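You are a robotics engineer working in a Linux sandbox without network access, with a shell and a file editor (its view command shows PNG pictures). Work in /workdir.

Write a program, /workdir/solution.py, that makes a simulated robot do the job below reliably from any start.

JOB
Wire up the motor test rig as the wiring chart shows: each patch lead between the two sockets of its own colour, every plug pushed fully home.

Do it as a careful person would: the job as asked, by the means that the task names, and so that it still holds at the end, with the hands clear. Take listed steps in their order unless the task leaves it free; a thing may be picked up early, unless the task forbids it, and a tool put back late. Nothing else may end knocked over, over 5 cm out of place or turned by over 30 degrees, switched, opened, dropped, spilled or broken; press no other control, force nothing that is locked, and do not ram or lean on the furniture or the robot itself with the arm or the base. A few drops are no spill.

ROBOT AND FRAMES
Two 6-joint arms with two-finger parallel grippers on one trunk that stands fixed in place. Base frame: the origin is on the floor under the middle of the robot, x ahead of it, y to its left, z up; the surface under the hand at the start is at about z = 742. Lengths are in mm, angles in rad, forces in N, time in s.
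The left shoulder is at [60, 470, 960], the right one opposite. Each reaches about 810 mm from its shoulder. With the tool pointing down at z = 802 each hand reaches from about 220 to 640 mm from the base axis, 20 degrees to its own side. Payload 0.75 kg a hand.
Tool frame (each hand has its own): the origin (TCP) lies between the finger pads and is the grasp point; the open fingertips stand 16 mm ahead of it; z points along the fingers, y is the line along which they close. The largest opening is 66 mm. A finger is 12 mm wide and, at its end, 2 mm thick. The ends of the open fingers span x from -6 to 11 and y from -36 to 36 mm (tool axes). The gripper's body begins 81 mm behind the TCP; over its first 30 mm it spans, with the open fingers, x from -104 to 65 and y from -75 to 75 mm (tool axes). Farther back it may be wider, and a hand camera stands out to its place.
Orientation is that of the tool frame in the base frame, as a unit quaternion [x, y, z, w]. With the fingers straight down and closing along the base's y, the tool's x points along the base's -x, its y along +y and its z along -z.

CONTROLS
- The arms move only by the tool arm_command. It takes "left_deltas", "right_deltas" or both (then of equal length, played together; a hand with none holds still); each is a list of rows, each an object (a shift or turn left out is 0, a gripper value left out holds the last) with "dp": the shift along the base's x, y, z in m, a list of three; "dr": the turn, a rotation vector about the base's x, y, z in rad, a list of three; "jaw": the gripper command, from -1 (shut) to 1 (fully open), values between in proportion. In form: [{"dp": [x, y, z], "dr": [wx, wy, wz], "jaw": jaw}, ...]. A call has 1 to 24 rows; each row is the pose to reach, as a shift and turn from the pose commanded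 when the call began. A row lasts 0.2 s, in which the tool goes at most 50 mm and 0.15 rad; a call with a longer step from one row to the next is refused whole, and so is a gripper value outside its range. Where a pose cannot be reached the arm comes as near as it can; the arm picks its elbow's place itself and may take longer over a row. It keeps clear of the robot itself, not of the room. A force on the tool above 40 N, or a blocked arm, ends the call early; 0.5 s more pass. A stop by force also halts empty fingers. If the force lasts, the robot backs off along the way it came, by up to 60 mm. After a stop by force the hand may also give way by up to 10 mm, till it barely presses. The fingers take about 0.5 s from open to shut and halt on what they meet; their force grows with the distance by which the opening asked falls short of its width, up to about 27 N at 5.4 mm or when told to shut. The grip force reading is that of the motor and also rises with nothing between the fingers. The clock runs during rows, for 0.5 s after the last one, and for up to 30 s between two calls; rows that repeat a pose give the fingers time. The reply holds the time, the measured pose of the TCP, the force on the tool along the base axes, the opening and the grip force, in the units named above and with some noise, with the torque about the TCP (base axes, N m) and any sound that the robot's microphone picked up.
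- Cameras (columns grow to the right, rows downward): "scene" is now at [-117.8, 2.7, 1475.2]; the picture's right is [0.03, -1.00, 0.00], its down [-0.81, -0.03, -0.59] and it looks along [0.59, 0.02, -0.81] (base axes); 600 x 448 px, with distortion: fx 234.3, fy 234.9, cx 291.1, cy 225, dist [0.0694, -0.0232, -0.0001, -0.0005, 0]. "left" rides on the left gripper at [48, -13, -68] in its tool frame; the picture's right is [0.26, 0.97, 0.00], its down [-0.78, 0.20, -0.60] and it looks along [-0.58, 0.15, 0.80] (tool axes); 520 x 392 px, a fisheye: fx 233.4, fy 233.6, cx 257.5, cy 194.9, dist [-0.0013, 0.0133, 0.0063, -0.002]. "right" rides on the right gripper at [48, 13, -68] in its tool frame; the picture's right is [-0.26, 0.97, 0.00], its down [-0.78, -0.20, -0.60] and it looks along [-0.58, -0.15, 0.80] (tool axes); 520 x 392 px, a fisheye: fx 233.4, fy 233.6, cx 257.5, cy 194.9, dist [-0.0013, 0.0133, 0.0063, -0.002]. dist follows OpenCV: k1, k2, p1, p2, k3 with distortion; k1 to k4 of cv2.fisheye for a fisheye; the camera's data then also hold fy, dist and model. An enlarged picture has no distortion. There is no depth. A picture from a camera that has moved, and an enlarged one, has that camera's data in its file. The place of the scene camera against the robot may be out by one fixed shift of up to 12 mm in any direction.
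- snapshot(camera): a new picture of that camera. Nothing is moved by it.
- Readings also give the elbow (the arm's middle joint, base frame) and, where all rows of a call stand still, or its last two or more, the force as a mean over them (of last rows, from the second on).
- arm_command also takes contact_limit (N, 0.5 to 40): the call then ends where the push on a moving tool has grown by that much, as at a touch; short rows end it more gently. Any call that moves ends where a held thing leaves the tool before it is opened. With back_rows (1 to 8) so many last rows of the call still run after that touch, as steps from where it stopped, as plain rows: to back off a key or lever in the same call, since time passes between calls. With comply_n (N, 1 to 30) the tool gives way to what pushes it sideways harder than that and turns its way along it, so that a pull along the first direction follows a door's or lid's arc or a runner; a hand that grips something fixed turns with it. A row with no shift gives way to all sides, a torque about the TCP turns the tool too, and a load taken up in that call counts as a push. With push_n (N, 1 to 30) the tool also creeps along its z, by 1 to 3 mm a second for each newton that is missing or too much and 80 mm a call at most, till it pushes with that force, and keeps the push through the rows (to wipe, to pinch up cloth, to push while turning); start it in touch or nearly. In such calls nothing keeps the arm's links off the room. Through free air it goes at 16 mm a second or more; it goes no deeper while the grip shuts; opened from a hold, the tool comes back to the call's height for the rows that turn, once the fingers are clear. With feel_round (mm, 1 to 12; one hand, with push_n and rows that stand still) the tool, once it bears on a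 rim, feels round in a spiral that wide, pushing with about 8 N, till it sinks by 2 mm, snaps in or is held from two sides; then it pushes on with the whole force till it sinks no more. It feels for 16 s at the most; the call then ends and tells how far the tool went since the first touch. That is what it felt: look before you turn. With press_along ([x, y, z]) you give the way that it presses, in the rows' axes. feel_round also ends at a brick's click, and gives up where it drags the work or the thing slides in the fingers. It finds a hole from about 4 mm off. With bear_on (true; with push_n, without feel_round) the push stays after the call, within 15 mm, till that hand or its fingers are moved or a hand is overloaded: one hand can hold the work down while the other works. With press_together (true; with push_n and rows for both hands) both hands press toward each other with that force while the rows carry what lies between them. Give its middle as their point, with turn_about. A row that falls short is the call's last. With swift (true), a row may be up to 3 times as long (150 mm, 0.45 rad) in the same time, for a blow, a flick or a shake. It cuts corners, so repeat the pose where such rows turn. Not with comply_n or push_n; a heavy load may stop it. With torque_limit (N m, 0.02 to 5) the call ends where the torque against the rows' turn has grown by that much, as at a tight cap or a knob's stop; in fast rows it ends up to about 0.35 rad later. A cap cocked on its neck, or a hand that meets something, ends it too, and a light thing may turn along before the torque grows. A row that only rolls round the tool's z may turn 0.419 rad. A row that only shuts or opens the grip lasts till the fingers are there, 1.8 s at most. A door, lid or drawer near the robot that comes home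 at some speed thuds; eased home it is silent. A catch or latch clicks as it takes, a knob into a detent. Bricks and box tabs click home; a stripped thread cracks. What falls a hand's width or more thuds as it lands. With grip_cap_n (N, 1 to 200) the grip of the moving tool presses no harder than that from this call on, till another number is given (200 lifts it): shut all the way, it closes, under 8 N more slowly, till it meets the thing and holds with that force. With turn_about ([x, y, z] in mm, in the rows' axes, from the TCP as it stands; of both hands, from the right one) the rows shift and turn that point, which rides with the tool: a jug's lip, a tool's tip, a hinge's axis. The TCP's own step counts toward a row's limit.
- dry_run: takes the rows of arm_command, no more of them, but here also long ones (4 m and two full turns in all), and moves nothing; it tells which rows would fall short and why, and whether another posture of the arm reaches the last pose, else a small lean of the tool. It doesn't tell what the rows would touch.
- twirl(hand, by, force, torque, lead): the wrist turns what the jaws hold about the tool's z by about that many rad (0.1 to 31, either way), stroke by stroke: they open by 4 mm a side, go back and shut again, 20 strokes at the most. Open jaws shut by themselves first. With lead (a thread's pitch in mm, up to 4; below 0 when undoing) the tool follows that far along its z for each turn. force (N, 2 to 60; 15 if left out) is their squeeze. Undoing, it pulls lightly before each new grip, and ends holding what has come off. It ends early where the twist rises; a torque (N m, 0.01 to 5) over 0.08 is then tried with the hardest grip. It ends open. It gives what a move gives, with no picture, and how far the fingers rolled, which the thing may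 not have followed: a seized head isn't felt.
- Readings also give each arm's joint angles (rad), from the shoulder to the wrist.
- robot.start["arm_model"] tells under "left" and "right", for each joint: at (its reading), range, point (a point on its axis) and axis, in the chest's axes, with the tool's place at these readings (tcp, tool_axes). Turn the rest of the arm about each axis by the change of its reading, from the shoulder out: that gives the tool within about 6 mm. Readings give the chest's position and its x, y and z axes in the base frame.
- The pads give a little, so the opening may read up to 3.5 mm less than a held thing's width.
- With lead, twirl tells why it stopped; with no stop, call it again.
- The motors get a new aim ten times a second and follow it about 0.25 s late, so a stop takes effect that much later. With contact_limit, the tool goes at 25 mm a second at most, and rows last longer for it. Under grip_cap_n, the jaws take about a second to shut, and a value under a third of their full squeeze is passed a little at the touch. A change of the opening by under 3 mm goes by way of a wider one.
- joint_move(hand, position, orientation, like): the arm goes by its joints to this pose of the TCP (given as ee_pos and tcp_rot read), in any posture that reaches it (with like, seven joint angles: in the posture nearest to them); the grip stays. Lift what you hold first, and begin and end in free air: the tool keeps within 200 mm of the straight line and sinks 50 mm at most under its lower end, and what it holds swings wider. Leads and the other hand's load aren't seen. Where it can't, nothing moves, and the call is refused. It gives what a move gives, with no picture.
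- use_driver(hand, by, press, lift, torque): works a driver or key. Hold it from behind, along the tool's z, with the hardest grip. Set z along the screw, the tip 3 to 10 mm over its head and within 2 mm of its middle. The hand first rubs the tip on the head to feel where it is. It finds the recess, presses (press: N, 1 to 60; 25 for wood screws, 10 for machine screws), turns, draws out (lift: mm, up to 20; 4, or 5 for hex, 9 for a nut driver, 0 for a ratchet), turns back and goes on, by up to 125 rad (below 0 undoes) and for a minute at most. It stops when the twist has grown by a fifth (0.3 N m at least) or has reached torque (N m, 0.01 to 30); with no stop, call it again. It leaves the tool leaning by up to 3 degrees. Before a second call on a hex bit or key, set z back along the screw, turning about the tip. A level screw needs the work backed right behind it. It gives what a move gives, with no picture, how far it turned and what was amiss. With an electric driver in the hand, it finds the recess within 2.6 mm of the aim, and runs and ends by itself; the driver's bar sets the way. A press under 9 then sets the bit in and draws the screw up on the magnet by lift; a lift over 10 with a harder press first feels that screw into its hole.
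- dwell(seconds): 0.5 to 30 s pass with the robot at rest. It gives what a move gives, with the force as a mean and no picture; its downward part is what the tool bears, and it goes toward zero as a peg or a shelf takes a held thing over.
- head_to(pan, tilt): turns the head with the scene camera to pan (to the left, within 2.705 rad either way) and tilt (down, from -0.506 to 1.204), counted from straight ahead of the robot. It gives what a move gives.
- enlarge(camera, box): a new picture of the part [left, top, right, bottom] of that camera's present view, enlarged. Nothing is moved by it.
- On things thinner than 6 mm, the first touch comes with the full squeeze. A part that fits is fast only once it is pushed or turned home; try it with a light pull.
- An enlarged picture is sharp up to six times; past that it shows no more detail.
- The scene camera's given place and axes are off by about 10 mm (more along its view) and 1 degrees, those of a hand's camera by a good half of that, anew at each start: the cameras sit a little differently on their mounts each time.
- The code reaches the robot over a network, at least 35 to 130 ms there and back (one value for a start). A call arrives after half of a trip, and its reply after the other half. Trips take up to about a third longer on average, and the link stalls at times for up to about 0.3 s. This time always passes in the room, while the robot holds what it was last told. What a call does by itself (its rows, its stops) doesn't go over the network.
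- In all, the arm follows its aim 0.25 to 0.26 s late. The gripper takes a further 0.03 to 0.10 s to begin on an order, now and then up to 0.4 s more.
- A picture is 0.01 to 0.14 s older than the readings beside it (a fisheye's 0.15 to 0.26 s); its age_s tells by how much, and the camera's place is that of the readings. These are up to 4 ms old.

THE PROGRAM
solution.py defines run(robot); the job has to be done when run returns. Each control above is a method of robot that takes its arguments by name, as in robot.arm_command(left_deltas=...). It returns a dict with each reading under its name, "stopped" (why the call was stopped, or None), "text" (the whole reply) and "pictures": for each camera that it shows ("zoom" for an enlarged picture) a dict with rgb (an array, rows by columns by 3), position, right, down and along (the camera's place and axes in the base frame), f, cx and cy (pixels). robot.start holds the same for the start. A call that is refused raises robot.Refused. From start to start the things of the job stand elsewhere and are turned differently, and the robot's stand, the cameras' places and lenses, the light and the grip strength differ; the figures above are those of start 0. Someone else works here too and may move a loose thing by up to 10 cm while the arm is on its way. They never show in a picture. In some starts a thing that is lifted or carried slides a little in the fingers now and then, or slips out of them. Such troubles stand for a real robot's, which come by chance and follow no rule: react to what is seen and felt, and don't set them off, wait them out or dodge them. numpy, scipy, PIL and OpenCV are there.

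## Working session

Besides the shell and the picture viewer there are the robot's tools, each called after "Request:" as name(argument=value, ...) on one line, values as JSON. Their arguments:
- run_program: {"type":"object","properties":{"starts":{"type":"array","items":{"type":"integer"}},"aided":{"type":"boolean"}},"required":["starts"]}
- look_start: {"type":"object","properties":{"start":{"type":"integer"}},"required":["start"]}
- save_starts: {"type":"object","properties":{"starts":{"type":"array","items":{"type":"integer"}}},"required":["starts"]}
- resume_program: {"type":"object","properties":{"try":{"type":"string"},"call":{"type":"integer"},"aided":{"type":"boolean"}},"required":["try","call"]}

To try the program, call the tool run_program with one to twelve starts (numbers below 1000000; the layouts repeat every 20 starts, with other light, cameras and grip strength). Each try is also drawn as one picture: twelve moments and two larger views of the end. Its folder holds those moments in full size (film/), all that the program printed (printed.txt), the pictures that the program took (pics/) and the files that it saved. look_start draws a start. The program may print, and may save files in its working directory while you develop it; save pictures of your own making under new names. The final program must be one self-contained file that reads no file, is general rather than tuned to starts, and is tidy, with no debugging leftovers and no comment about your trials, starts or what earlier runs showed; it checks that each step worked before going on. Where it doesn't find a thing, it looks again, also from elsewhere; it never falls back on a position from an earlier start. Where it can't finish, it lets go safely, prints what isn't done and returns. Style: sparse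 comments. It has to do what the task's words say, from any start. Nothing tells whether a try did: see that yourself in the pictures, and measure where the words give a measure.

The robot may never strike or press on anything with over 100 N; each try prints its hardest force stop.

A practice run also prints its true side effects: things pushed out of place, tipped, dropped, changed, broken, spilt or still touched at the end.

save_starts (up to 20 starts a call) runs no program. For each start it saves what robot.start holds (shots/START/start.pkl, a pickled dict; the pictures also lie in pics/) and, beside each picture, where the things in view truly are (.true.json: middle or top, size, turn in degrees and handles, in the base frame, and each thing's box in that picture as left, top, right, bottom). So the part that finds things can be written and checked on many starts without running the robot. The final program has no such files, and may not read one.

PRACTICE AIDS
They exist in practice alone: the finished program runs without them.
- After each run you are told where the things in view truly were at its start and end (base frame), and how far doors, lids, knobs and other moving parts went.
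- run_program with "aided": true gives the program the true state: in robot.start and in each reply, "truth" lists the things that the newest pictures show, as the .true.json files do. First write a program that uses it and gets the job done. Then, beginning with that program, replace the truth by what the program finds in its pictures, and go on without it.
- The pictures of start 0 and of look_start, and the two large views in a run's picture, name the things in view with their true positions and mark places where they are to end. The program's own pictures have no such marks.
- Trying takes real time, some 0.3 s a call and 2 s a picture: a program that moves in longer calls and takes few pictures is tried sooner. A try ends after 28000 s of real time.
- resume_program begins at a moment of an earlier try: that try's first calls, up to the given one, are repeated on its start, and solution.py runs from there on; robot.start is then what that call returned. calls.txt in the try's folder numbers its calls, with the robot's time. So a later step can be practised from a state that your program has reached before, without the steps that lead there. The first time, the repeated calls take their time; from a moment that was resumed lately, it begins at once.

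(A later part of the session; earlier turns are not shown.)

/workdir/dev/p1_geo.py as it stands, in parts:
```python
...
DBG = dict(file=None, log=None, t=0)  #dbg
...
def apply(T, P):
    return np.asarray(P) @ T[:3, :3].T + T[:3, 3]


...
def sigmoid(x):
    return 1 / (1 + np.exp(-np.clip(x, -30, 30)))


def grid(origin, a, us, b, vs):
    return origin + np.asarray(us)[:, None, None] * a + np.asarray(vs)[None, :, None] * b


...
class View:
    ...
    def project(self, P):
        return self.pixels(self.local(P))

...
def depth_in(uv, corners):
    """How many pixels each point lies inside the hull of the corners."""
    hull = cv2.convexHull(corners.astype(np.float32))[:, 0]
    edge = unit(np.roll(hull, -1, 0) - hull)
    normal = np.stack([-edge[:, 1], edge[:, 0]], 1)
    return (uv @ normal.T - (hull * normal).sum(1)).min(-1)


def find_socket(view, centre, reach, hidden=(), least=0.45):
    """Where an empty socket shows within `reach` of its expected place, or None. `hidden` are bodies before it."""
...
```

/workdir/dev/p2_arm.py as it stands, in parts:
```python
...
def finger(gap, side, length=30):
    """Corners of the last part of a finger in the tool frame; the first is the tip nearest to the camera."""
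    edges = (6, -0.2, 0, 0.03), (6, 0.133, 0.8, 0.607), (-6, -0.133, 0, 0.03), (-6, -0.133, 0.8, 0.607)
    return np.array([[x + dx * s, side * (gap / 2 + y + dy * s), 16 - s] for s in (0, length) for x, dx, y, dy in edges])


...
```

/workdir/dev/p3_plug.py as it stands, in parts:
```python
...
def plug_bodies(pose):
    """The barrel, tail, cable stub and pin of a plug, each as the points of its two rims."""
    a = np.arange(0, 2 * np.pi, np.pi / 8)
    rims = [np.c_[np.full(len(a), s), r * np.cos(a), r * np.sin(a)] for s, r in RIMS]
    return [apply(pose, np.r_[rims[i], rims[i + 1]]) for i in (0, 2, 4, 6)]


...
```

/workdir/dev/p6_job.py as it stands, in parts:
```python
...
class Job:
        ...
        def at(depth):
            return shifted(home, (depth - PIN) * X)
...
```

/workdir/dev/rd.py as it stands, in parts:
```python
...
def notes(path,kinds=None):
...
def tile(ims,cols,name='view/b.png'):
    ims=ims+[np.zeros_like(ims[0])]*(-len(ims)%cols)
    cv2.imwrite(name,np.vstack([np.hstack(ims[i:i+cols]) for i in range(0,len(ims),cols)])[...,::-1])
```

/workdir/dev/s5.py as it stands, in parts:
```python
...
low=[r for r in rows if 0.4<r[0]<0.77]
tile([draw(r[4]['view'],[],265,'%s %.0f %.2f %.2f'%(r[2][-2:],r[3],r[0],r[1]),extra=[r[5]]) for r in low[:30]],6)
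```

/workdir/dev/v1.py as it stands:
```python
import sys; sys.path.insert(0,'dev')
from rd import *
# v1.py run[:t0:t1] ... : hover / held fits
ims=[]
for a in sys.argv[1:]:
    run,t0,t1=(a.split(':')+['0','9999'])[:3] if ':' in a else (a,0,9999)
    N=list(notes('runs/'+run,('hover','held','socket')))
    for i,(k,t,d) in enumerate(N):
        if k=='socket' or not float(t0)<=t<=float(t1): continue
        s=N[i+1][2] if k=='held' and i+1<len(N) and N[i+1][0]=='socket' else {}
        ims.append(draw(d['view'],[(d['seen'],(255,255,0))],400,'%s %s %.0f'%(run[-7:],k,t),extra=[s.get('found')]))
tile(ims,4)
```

View /workdir/view/b.png

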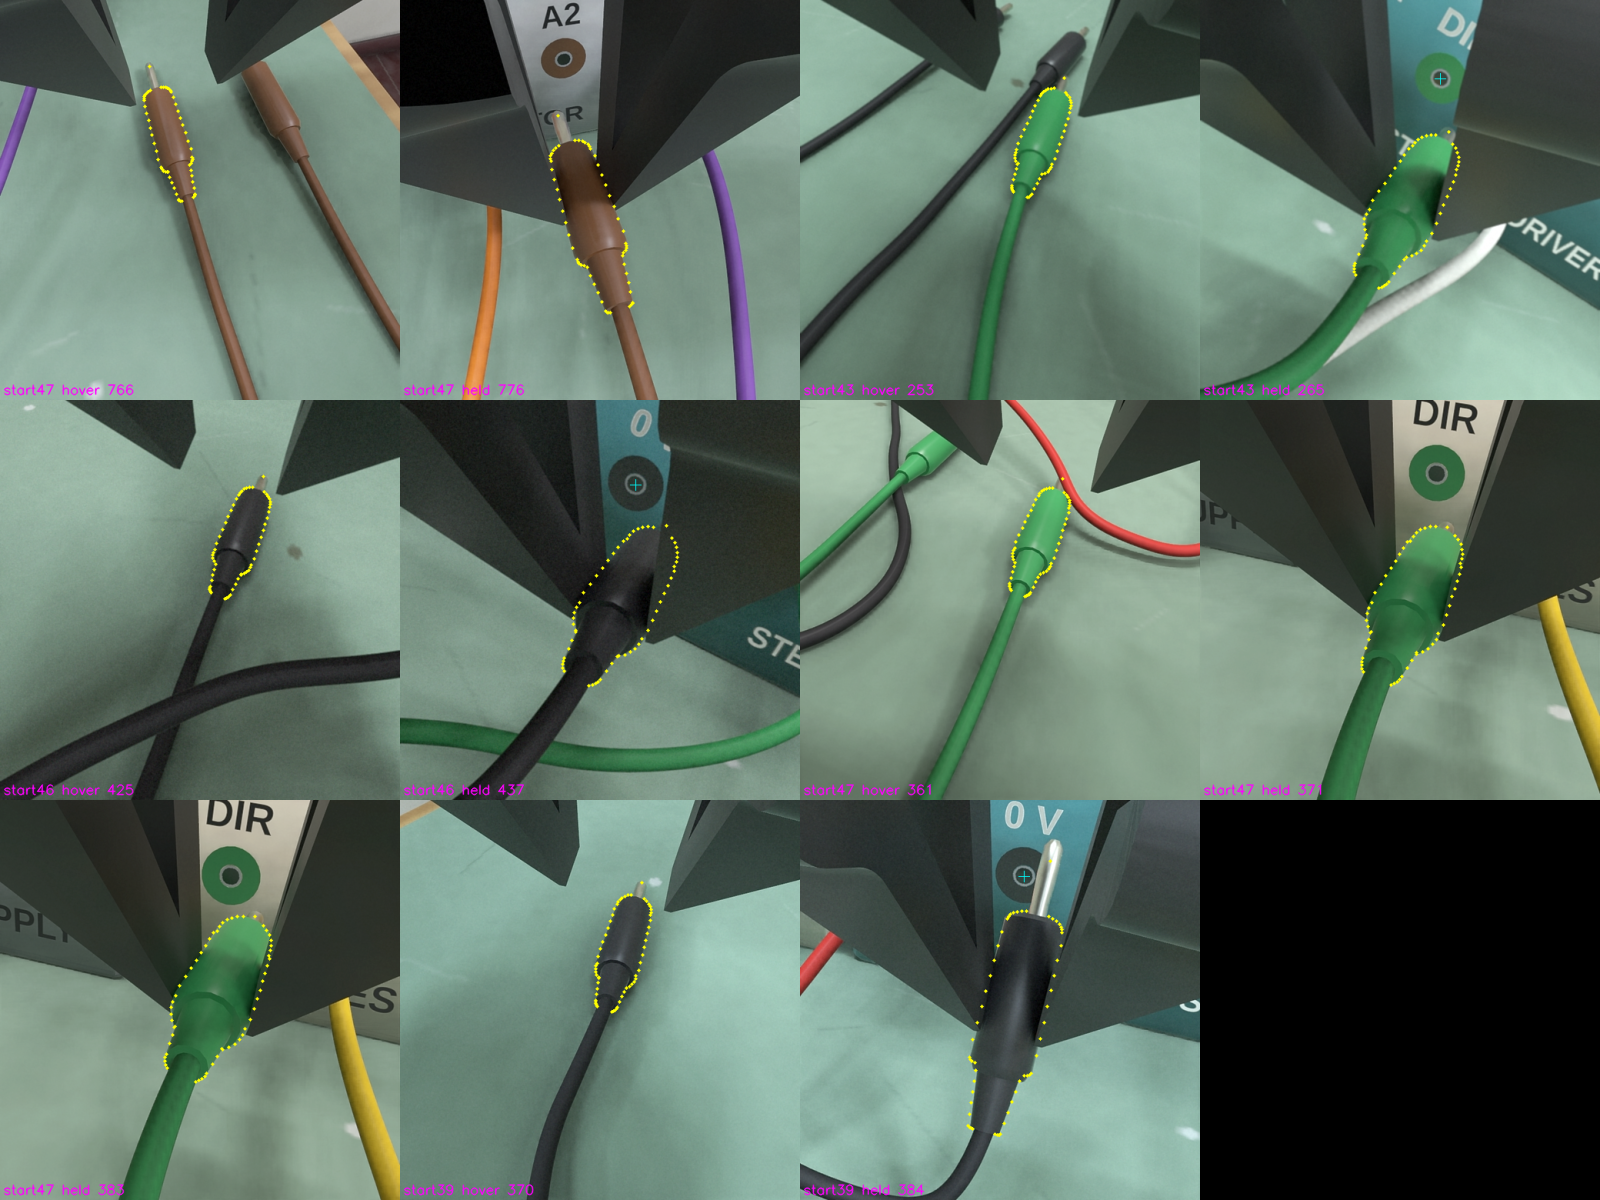

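```bash
cd /workdir && grep -h "socket None" runs/01[5-8]_*/log.txt | awk '{print $4,$5,$6,$7}' | sort | uniq -c; grep -c "socket \[" runs/01[78]_*/log.txt | tr '\n' ' '; cat > dev/g14.py <<'EOF'
import sys; sys.path.insert(0,'dev')
from rd import *
ims=[]
for run in sys.argv[1:]:
    N=list(notes(run,('held','socket')))
    for i,(k,t,d) in enumerate(N):
        if k=='socket' and d['found'] is None:
            h=N[i-1][2]; view=h['view']; side=1 if h['hand']=='left' else -1
            hid=[apply(view.tool, finger(h['gap'], s, 48)) for s in (1,-1)]+plug_bodies(h['seen'])
            f=find_socket(view,d['socket'],6,hid,0.2)
            print(run,t,None if f is None else f-d['socket'],np.array(DBG['sock']))
            g=np.arange(-17,17,0.1); P=grid(d['socket'],-Z,g,-Y,g); uv=view.project(P); im,ok=view.at(uv)
            for c in hid: ok&=depth_in(uv,view.project(c))<-0.01*view.f[0]
            im=im.astype(np.uint8).copy(); im[~ok]=im[~ok]//2+np.array([60,0,0],np.uint8)
            if f is not None: cv2.circle(im,(int(170-(f-d['socket'])[1]*10),int(170-(f-d['socket'])[2]*10)),110,(0,255,255),1)
            cv2.putText(im,'%s %.0f %.2f %.2f'%(run[5:8]+run[-2:],t,*DBG['sock']),(5,332),0,0.5,(255,0,255),1,cv2.LINE_AA); ims.append(im)
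tile(ims[:25],5)
EOF
python3 dev/g14.py runs/01[678]_*
```

```text
      2 [0 0]  
      1 [0.15 0.12]  
      1 [0.22 0. ] 
      1 [0.25 0.22]  
      1 [0.28 0. ] 
      1 [0.29 0. ] 
      1 [0.3 0.12]  
      1 [0.31 0.24]  
      1 [0.33 0.3 ] 
      1 [0.34 0. ] 
      1 [0.34 0.2 ] 
      2 [0.36 0. ] 
      2 [0.37 0. ] 
      1 [0.47 0.22]  
      1 [0.53 0.16]  
      1 [0.53 0.37]  
      1 [0.55 0.22]  
      1 [0.55 0.41]  
      1 [0.59 0.3 ] 
      1 [0.59 0.41]  
      1 [0.6 0.33]  
      1 [0.61 0.6 ] 
      1 [0.64 0.06]  
      1 [0.66 0.15]  
      1 [0.67 0.25]  
      1 [0.69 0.16]  
      1 [0.74 0.23]  
      1 [0.75 0.15]  
      1 [0.76 0.16]  
      1 [0.76 0.19]  
      1 [0.76 0.28]  
      1 [0.77 0.16]  
      1 [0.78 0.18]  
      1 [0.78 0.2 ] 
      1 [0.78 0.21]  
      1 [0.78 0.26]  
      1 [0.78 0.28]  
      1 [0.79 0.18]  
      3 [0.79 0.24]  
      1 [0.79 0.26]  
      1 [0.79 0.28]  
      1 [0.79 0.29]  
      1 [0.8 0.21]  
      1 [0.8 0.22]  
      1 [0.8 0.23]  
      1 [0.8 0.24]  
      1 [0.8 0.26]  
      2 [0.8 0.2]  
      1 [0.81 0.19]  
      1 [0.81 0.27]  
      1 [0.82 0.16]  
      1 [0.82 0.2 ] 
      2 [0.82 0.26]  
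      1 [0.82 0.27]  
      3 [0.82 0.29]  
      1 [0.84 0.25]  
runs/017_start31/log.txt:21 runs/017_start32/log.txt:16 runs/017_start33/log.txt:19 runs/017_start34/log.txt:20 runs/017_start35/log.txt:14 runs/017_start36/log.txt:17 runs/017_start37/log.txt:18 runs/017_start64/log.txt:16 runs/018_start38/log.txt:9 runs/018_start39/log.txt:19 runs/018_start40/log.txt:14 runs/018_start41/log.txt:17 runs/018_start42/log.txt:10 runs/018_start43/log.txt:18 runs/018_start45/log.txt:16 runs/018_start46/log.txt:15 runs/018_start47/log.txt:15 runs/018_start48/log.txt:16 runs/018_start49/log.txt:19 runs/018_start50/log.txt:18 runs/016_start28 249.5 [0.   0.12 0.17] [0.77 0.16]
runs/016_start28 353.4 [0.   0.51 0.28] [0.76 0.28]
runs/016_start29 314.5 [ 0.    0.86 -0.43] [0.81 0.19]
runs/016_start30 183.2 [ 0.   -0.22  0.29] [0.84 0.25]
runs/016_start30 940.6 [ 0.    0.01 -0.19] [0.8  0.26]
runs/016_start44 202.5 [ 0.   -0.01  0.52] [0.76 0.16]
runs/017_start32 213.8 [0.   0.31 0.6 ] [0.74 0.23]
runs/017_start32 800.1 [ 0.    0.14 -0.42] [0.75 0.15]
runs/017_start33 185.3 [0.   0.08 0.31] [0.79 0.24]
runs/017_start34 419.9 [ 0.    1.68 -1.37] [0.78 0.2 ]
runs/017_start34 1288.9 [0.   0.19 0.27] [0.79 0.26]
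runs/017_start35 560.0 [ 0.    1.21 -0.73] [0.53 0.16]
runs/017_start35 689.0 [ 0.    0.62 -0.01] [0.47 0.22]
runs/017_start35 847.4 [0.   0.36 0.04] [0.59 0.3 ]
runs/017_start35 1041.4 [0.   0.81 0.07] [0.64 0.06]
runs/017_start36 221.3 [0.   0.08 0.12] [0.8  0.23]
runs/017_start37 181.8 [0.   0.91 0.04] [0.8  0.21]
runs/017_start64 103.9 [0.   0.16 0.8 ] [0.61 0.6 ]
runs/017_start64 216.7 [ 0.   -0.52  0.88] [0.69 0.16]
runs/018_start38 218.6 None [0.36 0.  ]
runs/018_start38 258.5 [ 0.    4.96 -4.13] [0.34 0.  ]
runs/018_start38 294.9 [ 0.    6.52 -5.09] [0.25 0.22]
runs/018_start38 333.4 [0.   3.84 2.17] [0.37 0.  ]
runs/018_start38 372.9 None [0 0]
runs/018_start38 414.0 [0.   5.99 4.16] [0.28 0.  ]
runs/018_start38 863.7 [ 0.    5.08 -5.53] [0.29 0.  ]
runs/018_start38 898.5 [ 0.  0. -6.] [0.22 0.  ]
runs/018_start38 936.1 None [0.15 0.12]
runs/018_start39 460.2 [ 0.    0.43 -0.05] [0.79 0.24]
runs/018_start40 239.7 [ 0.   -1.71  0.42] [0.55 0.22]
runs/018_start40 277.2 [ 0.  -0.2  0.7] [0.55 0.41]
runs/018_start40 802.2 [0.   0.35 0.08] [0.76 0.19]
runs/018_start40 814.4 [0.   0.8  0.01] [0.78 0.18]
runs/018_start40 931.0 [ 0.   -3.17  0.58] [0.31 0.24]
runs/018_start41 361.7 [ 0.   -0.19  0.36] [0.78 0.21]
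runs/018_start41 705.1 [ 0.    0.35 -0.4 ] [0.78 0.28]
runs/018_start42 384.1 [0.   0.38 0.62] [0.34 0.2 ]
runs/018_start42 422.8 [ 0.    0.23 -0.56] [0.33 0.3 ]
runs/018_start42 459.3 [0.   4.27 2.97] [0.37 0.  ]
runs/018_start42 522.7 None [0.36 0.  ]
runs/018_start42 559.8 [0.   0.36 0.69] [0.59 0.41]
runs/018_start42 600.0 [ 0.   -4.49 -4.15] [0.3  0.12]
runs/018_start42 635.6 [0.   0.29 0.69] [0.67 0.25]
runs/018_start42 673.6 [0.   0.94 0.2 ] [0.53 0.37]
runs/018_start42 794.6 [ 0.   -0.32 -0.19] [0.8  0.24]
runs/018_start43 227.8 [ 0.   -0.02  0.32] [0.82 0.2 ]
runs/018_start45 343.4 [ 0.   -0.07  0.12] [0.79 0.24]
runs/018_start45 606.4 [0.   0.16 0.1 ] [0.82 0.26]
runs/018_start46 254.2 [ 0.   -1.04  0.  ] [0.66 0.15]
runs/018_start46 473.6 [ 0.   -0.93 -0.2 ] [0.6  0.33]
runs/018_start46 1003.2 [ 0.    0.02 -0.28] [0.82 0.29]
runs/018_start47 371.4 [ 0.   -0.01  0.11] [0.8 0.2]
runs/018_start47 383.0 [0.   0.25 0.19] [0.8 0.2]
runs/018_start47 459.8 [0.   0.21 0.34] [0.79 0.28]
runs/018_start47 776.4 [0.   0.76 0.04] [0.82 0.26]
runs/018_start48 195.0 [0.   0.48 0.33] [0.79 0.18]
runs/018_start49 375.0 [0.   0.62 0.15] [0.82 0.16]
runs/018_start50 797.6 [0.   0.22 0.11] [0.81 0.27]
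```

View /workdir/view/b.png

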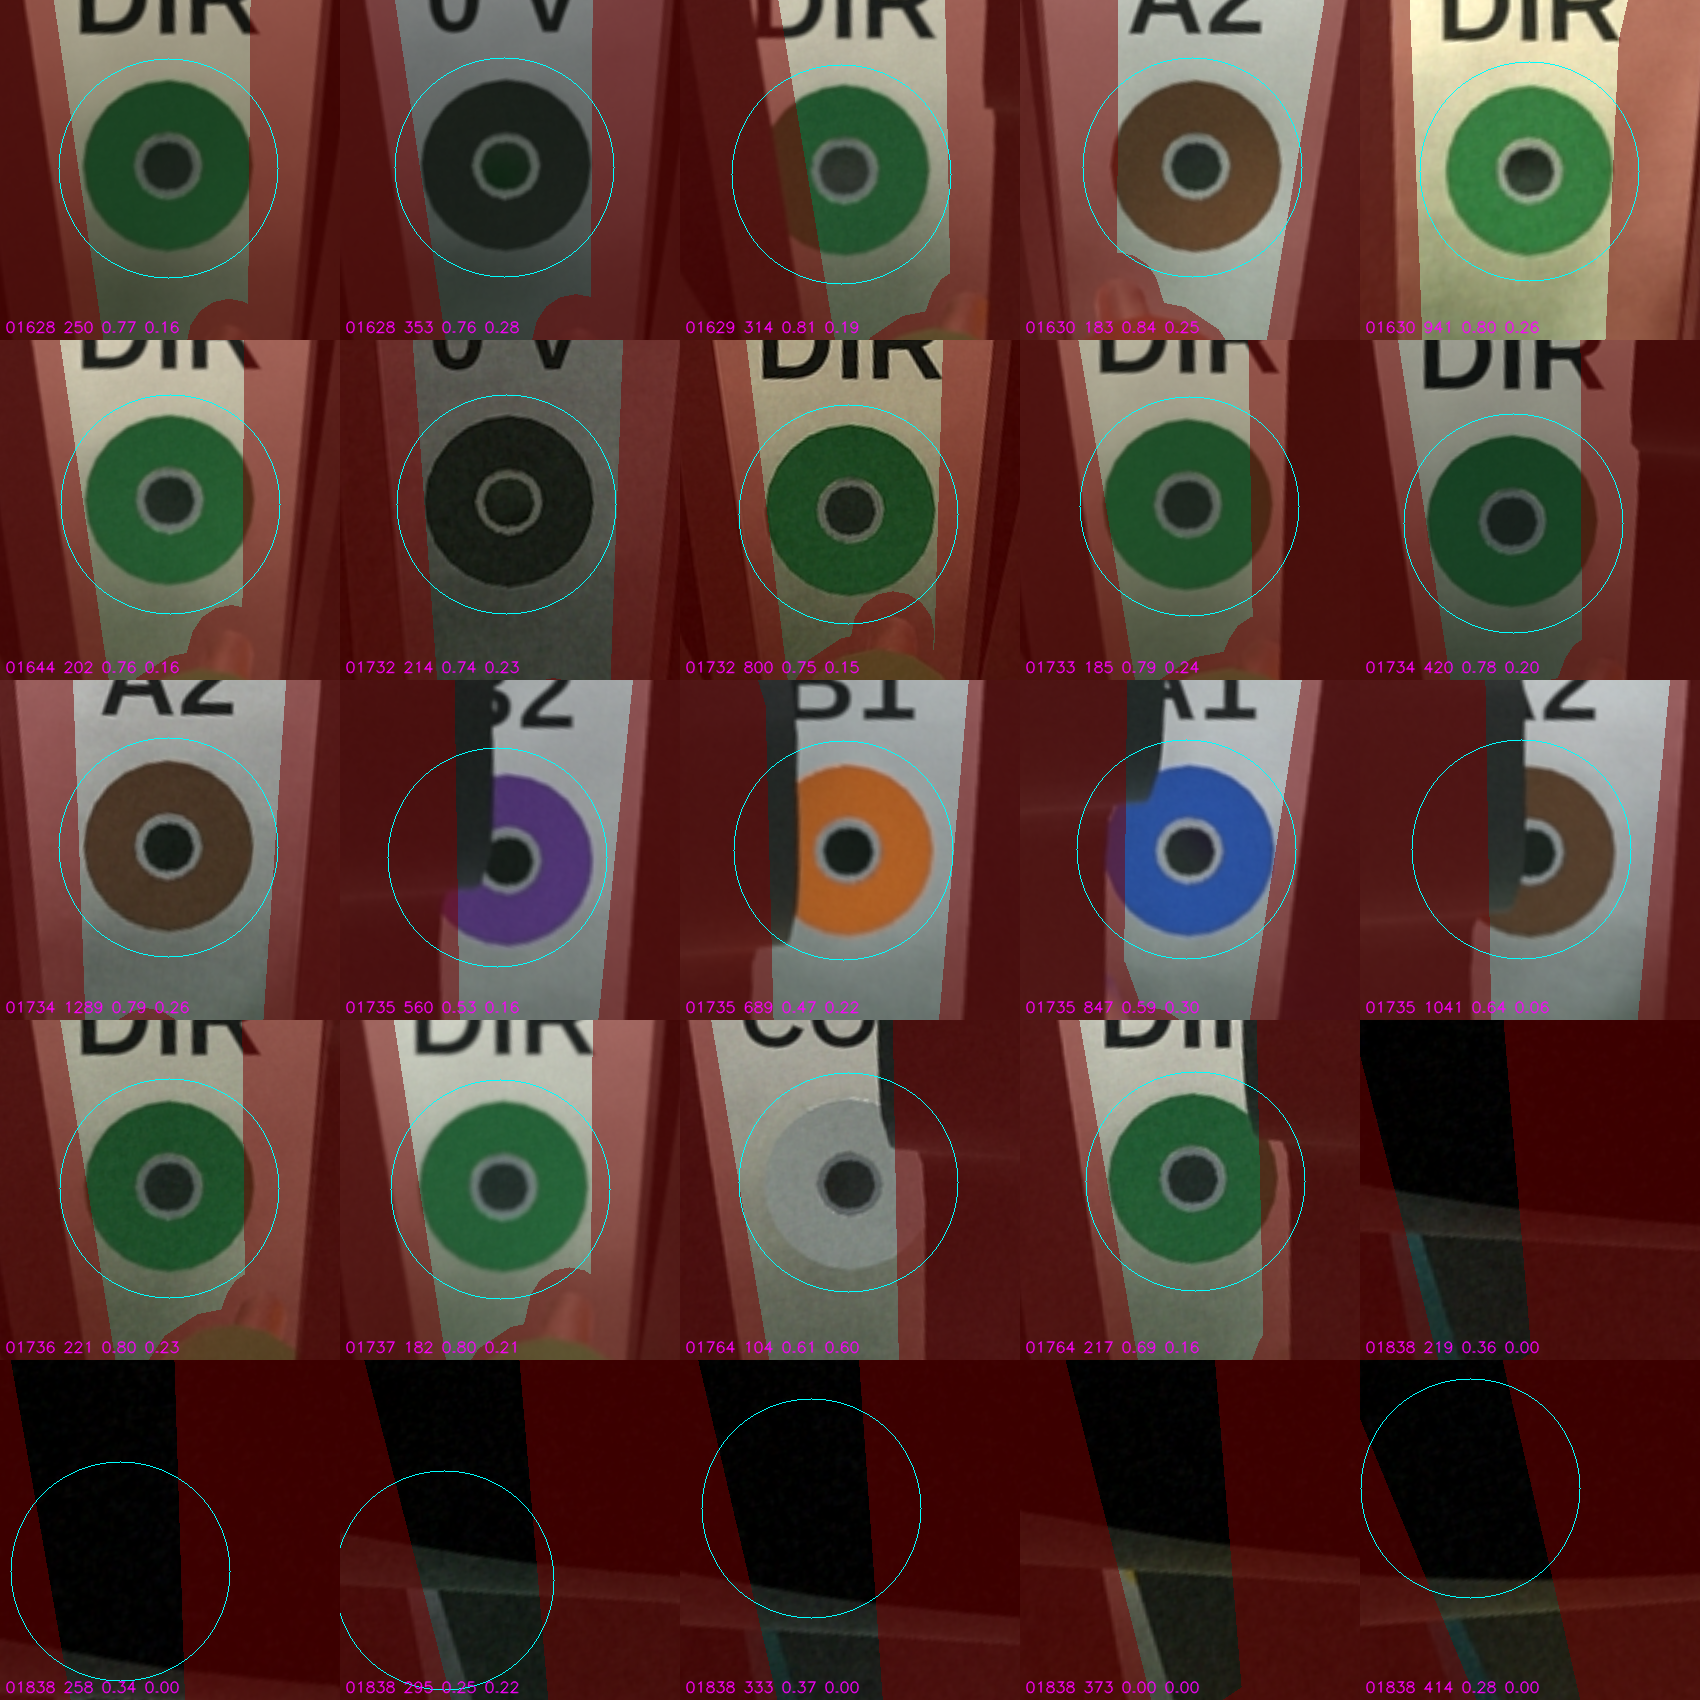

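```bash
cd /workdir && cat > dev/g15.py <<'EOF'
import sys; sys.path.insert(0,'dev')
from rd import *
res=[]
for run in sys.argv[1:]:
    N=list(notes(run,('held','socket')))
    for i,(k,t,d) in enumerate(N):
        if k=='socket' and d['found'] is not None:
            h=N[i-1][2]; view=h['view']
            hid=[apply(view.tool, finger(h['gap'], s, 48)) for s in (1,-1)]+plug_bodies(h['seen'])
            g=np.arange(-11,11,0.25); P=grid(d['found'],Z,g,Y,g); uv=view.project(P); im,ok=view.at(uv)
            for c in hid: ok&=depth_in(uv,view.project(c))<-0.01*view.f[0]
            u,v=(P-d['found'])[...,1],(P-d['found'])[...,2]; ok&=np.hypot(u,v)<11
            u,v,rgb=u[ok],v[ok],im[ok]
            def f(x):
                r=np.hypot(u-x[0],v-x[1]); r2=np.hypot(u-x[0]-x[5],v-x[1]-x[6])
                B=np.stack([np.ones_like(r),v,sigmoid((x[2]-r)/0.15),sigmoid((x[3]-r2)/0.15),sigmoid((x[4]-r2)/0.15)],1)
                return (rgb-B@np.linalg.lstsq(B,rgb,rcond=None)[0]).ravel()
            x=least_squares(f,[0,0,8.6,2.4,3.3,0,0],loss='soft_l1',f_scale=8).x
            res.append(x)
res=np.array(res); print(len(res)); print(np.percentile(res,[10,25,50,75,90],axis=0))
EOF
python3 dev/g15.py runs/018_start4[0-3]; grep -h "mount\| res " runs/018_start{38,42,40,47}/log.txt | cut -c1-200; python3 dev/v1.py 018_start38:200:340 018_start42:370:470
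```

```text
59
[[-0.24 -0.08  8.4   2.37  3.09 -0.09 -0.14]
 [-0.17  0.05  8.45  2.41  3.14 -0.06 -0.1 ]
 [-0.02  0.11  8.49  2.46  3.23 -0.02 -0.07]
 [ 0.08  0.2   8.54  2.51  3.3   0.03 -0.04]
 [ 0.16  0.25  8.57  2.55  3.33  0.08  0.02]]
  19.3 left mount [0. 0. 0.] 320
  36.1 left 39 res 0.3 1.1 b [ -5.21 -19.33  -0.82] dq [-0.26 -0.12  0.68  1.36 -1.01 -0.14] fl [ 0.15  0.14 -0.03 -0.26] m [-9.77 -8.98  3.31] [ 0.46 -0.43  0.11]
  43.4 left mount [-11.19  -9.6    4.65] 260
  61.3 left 39 res 0.5 1.5 b [ -7.5  -20.    -1.46] dq [-0.4  -0.39  0.18  1.31 -1.29 -0.92] fl [ 0.05 -0.53 -0.2  -0.3 ] m [-11.14  -9.78   4.48] [ 0.29 -0.6  -0.43]
  68.2 right mount [-3.25 -1.4  -3.54] 260
  85.8 right 50 res 0.3 1.2 b [ -1.48 -21.89  -0.43] dq [-0.55 -0.86  0.92  2.78 -0.58  3.52] fl [-0.09 -0.27 -0.03 -0.4 ] m [-2.24 -0.6  -3.7 ] [ 0.33 -0.59  0.37]
  11.6 left mount [-0.27  1.28 -8.36] 260
  30.1 left 46 res 0.3 1.8 b [ 9.4  -2.63 -1.25] dq [ 0.18 -0.32  0.35 -0.24  2.35  0.06] fl [-0.01 -0.29 -0.6   0.14] m [-0.05  0.91 -9.43] [-0.14  0.07 -0.18]
  37.1 right mount [ 0.85  7.6  -3.89] 260
  54.8 right 49 res 0.6 1.6 b [ 4.81  0.67 -1.43] dq [ 0.94 -0.33  0.26 -1.94  0.92  1.56] fl [-0.18  0.06 -0.32 -0.48] m [ 2.05  9.3  -4.41] [ 0.95 -0.46 -0.28]
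  11.5 left mount [ 0.27 -6.19 -1.3 ] 260
  29.8 left 49 res 0.5 1.5 b [-13.23  16.15  -1.38] dq [ 0.09 -0.4  -0.67  0.38 -0.46 -2.31] fl [-0.1  -0.89 -0.17 -0.65] m [ 1.26 -6.03 -2.28] [ 0.22 -0.27  0.27]
  37.1 right mount [-2.75  1.99  3.12] 260
  55.0 right 47 res 0.3 1.0 b [-13.9   13.74  -1.9 ] dq [-1.12 -0.81  1.1   4.33 -1.63 -1.59] fl [ 0.09  0.   -0.12 -0.35] m [-2.35  2.68  2.72] [ 0.38 -0.11 -0.08]
  11.8 left mount [-5.09  1.72 11.97] 260
  29.0 left 41 res 0.4 1.4 b [16.24  3.46 -3.19] dq [-0.48 -0.14 -0.53  1.53  0.11  0.54] fl [ 0.03 -0.43 -0.05 -0.19] m [-3.96  1.93 11.7 ] [ 0.37 -0.61 -0.23]
  36.0 right mount [-9.34 -1.19  5.48] 260
  53.4 right 41 res 0.3 1.4 b [29.07  1.85 -3.19] dq [-1.   -0.2   0.21  2.65  2.78 -0.97] fl [ 0.16 -0.36 -0.13  0.29] m [-9.15 -0.46  4.82] [ 0.39 -0.03  0.13]
```

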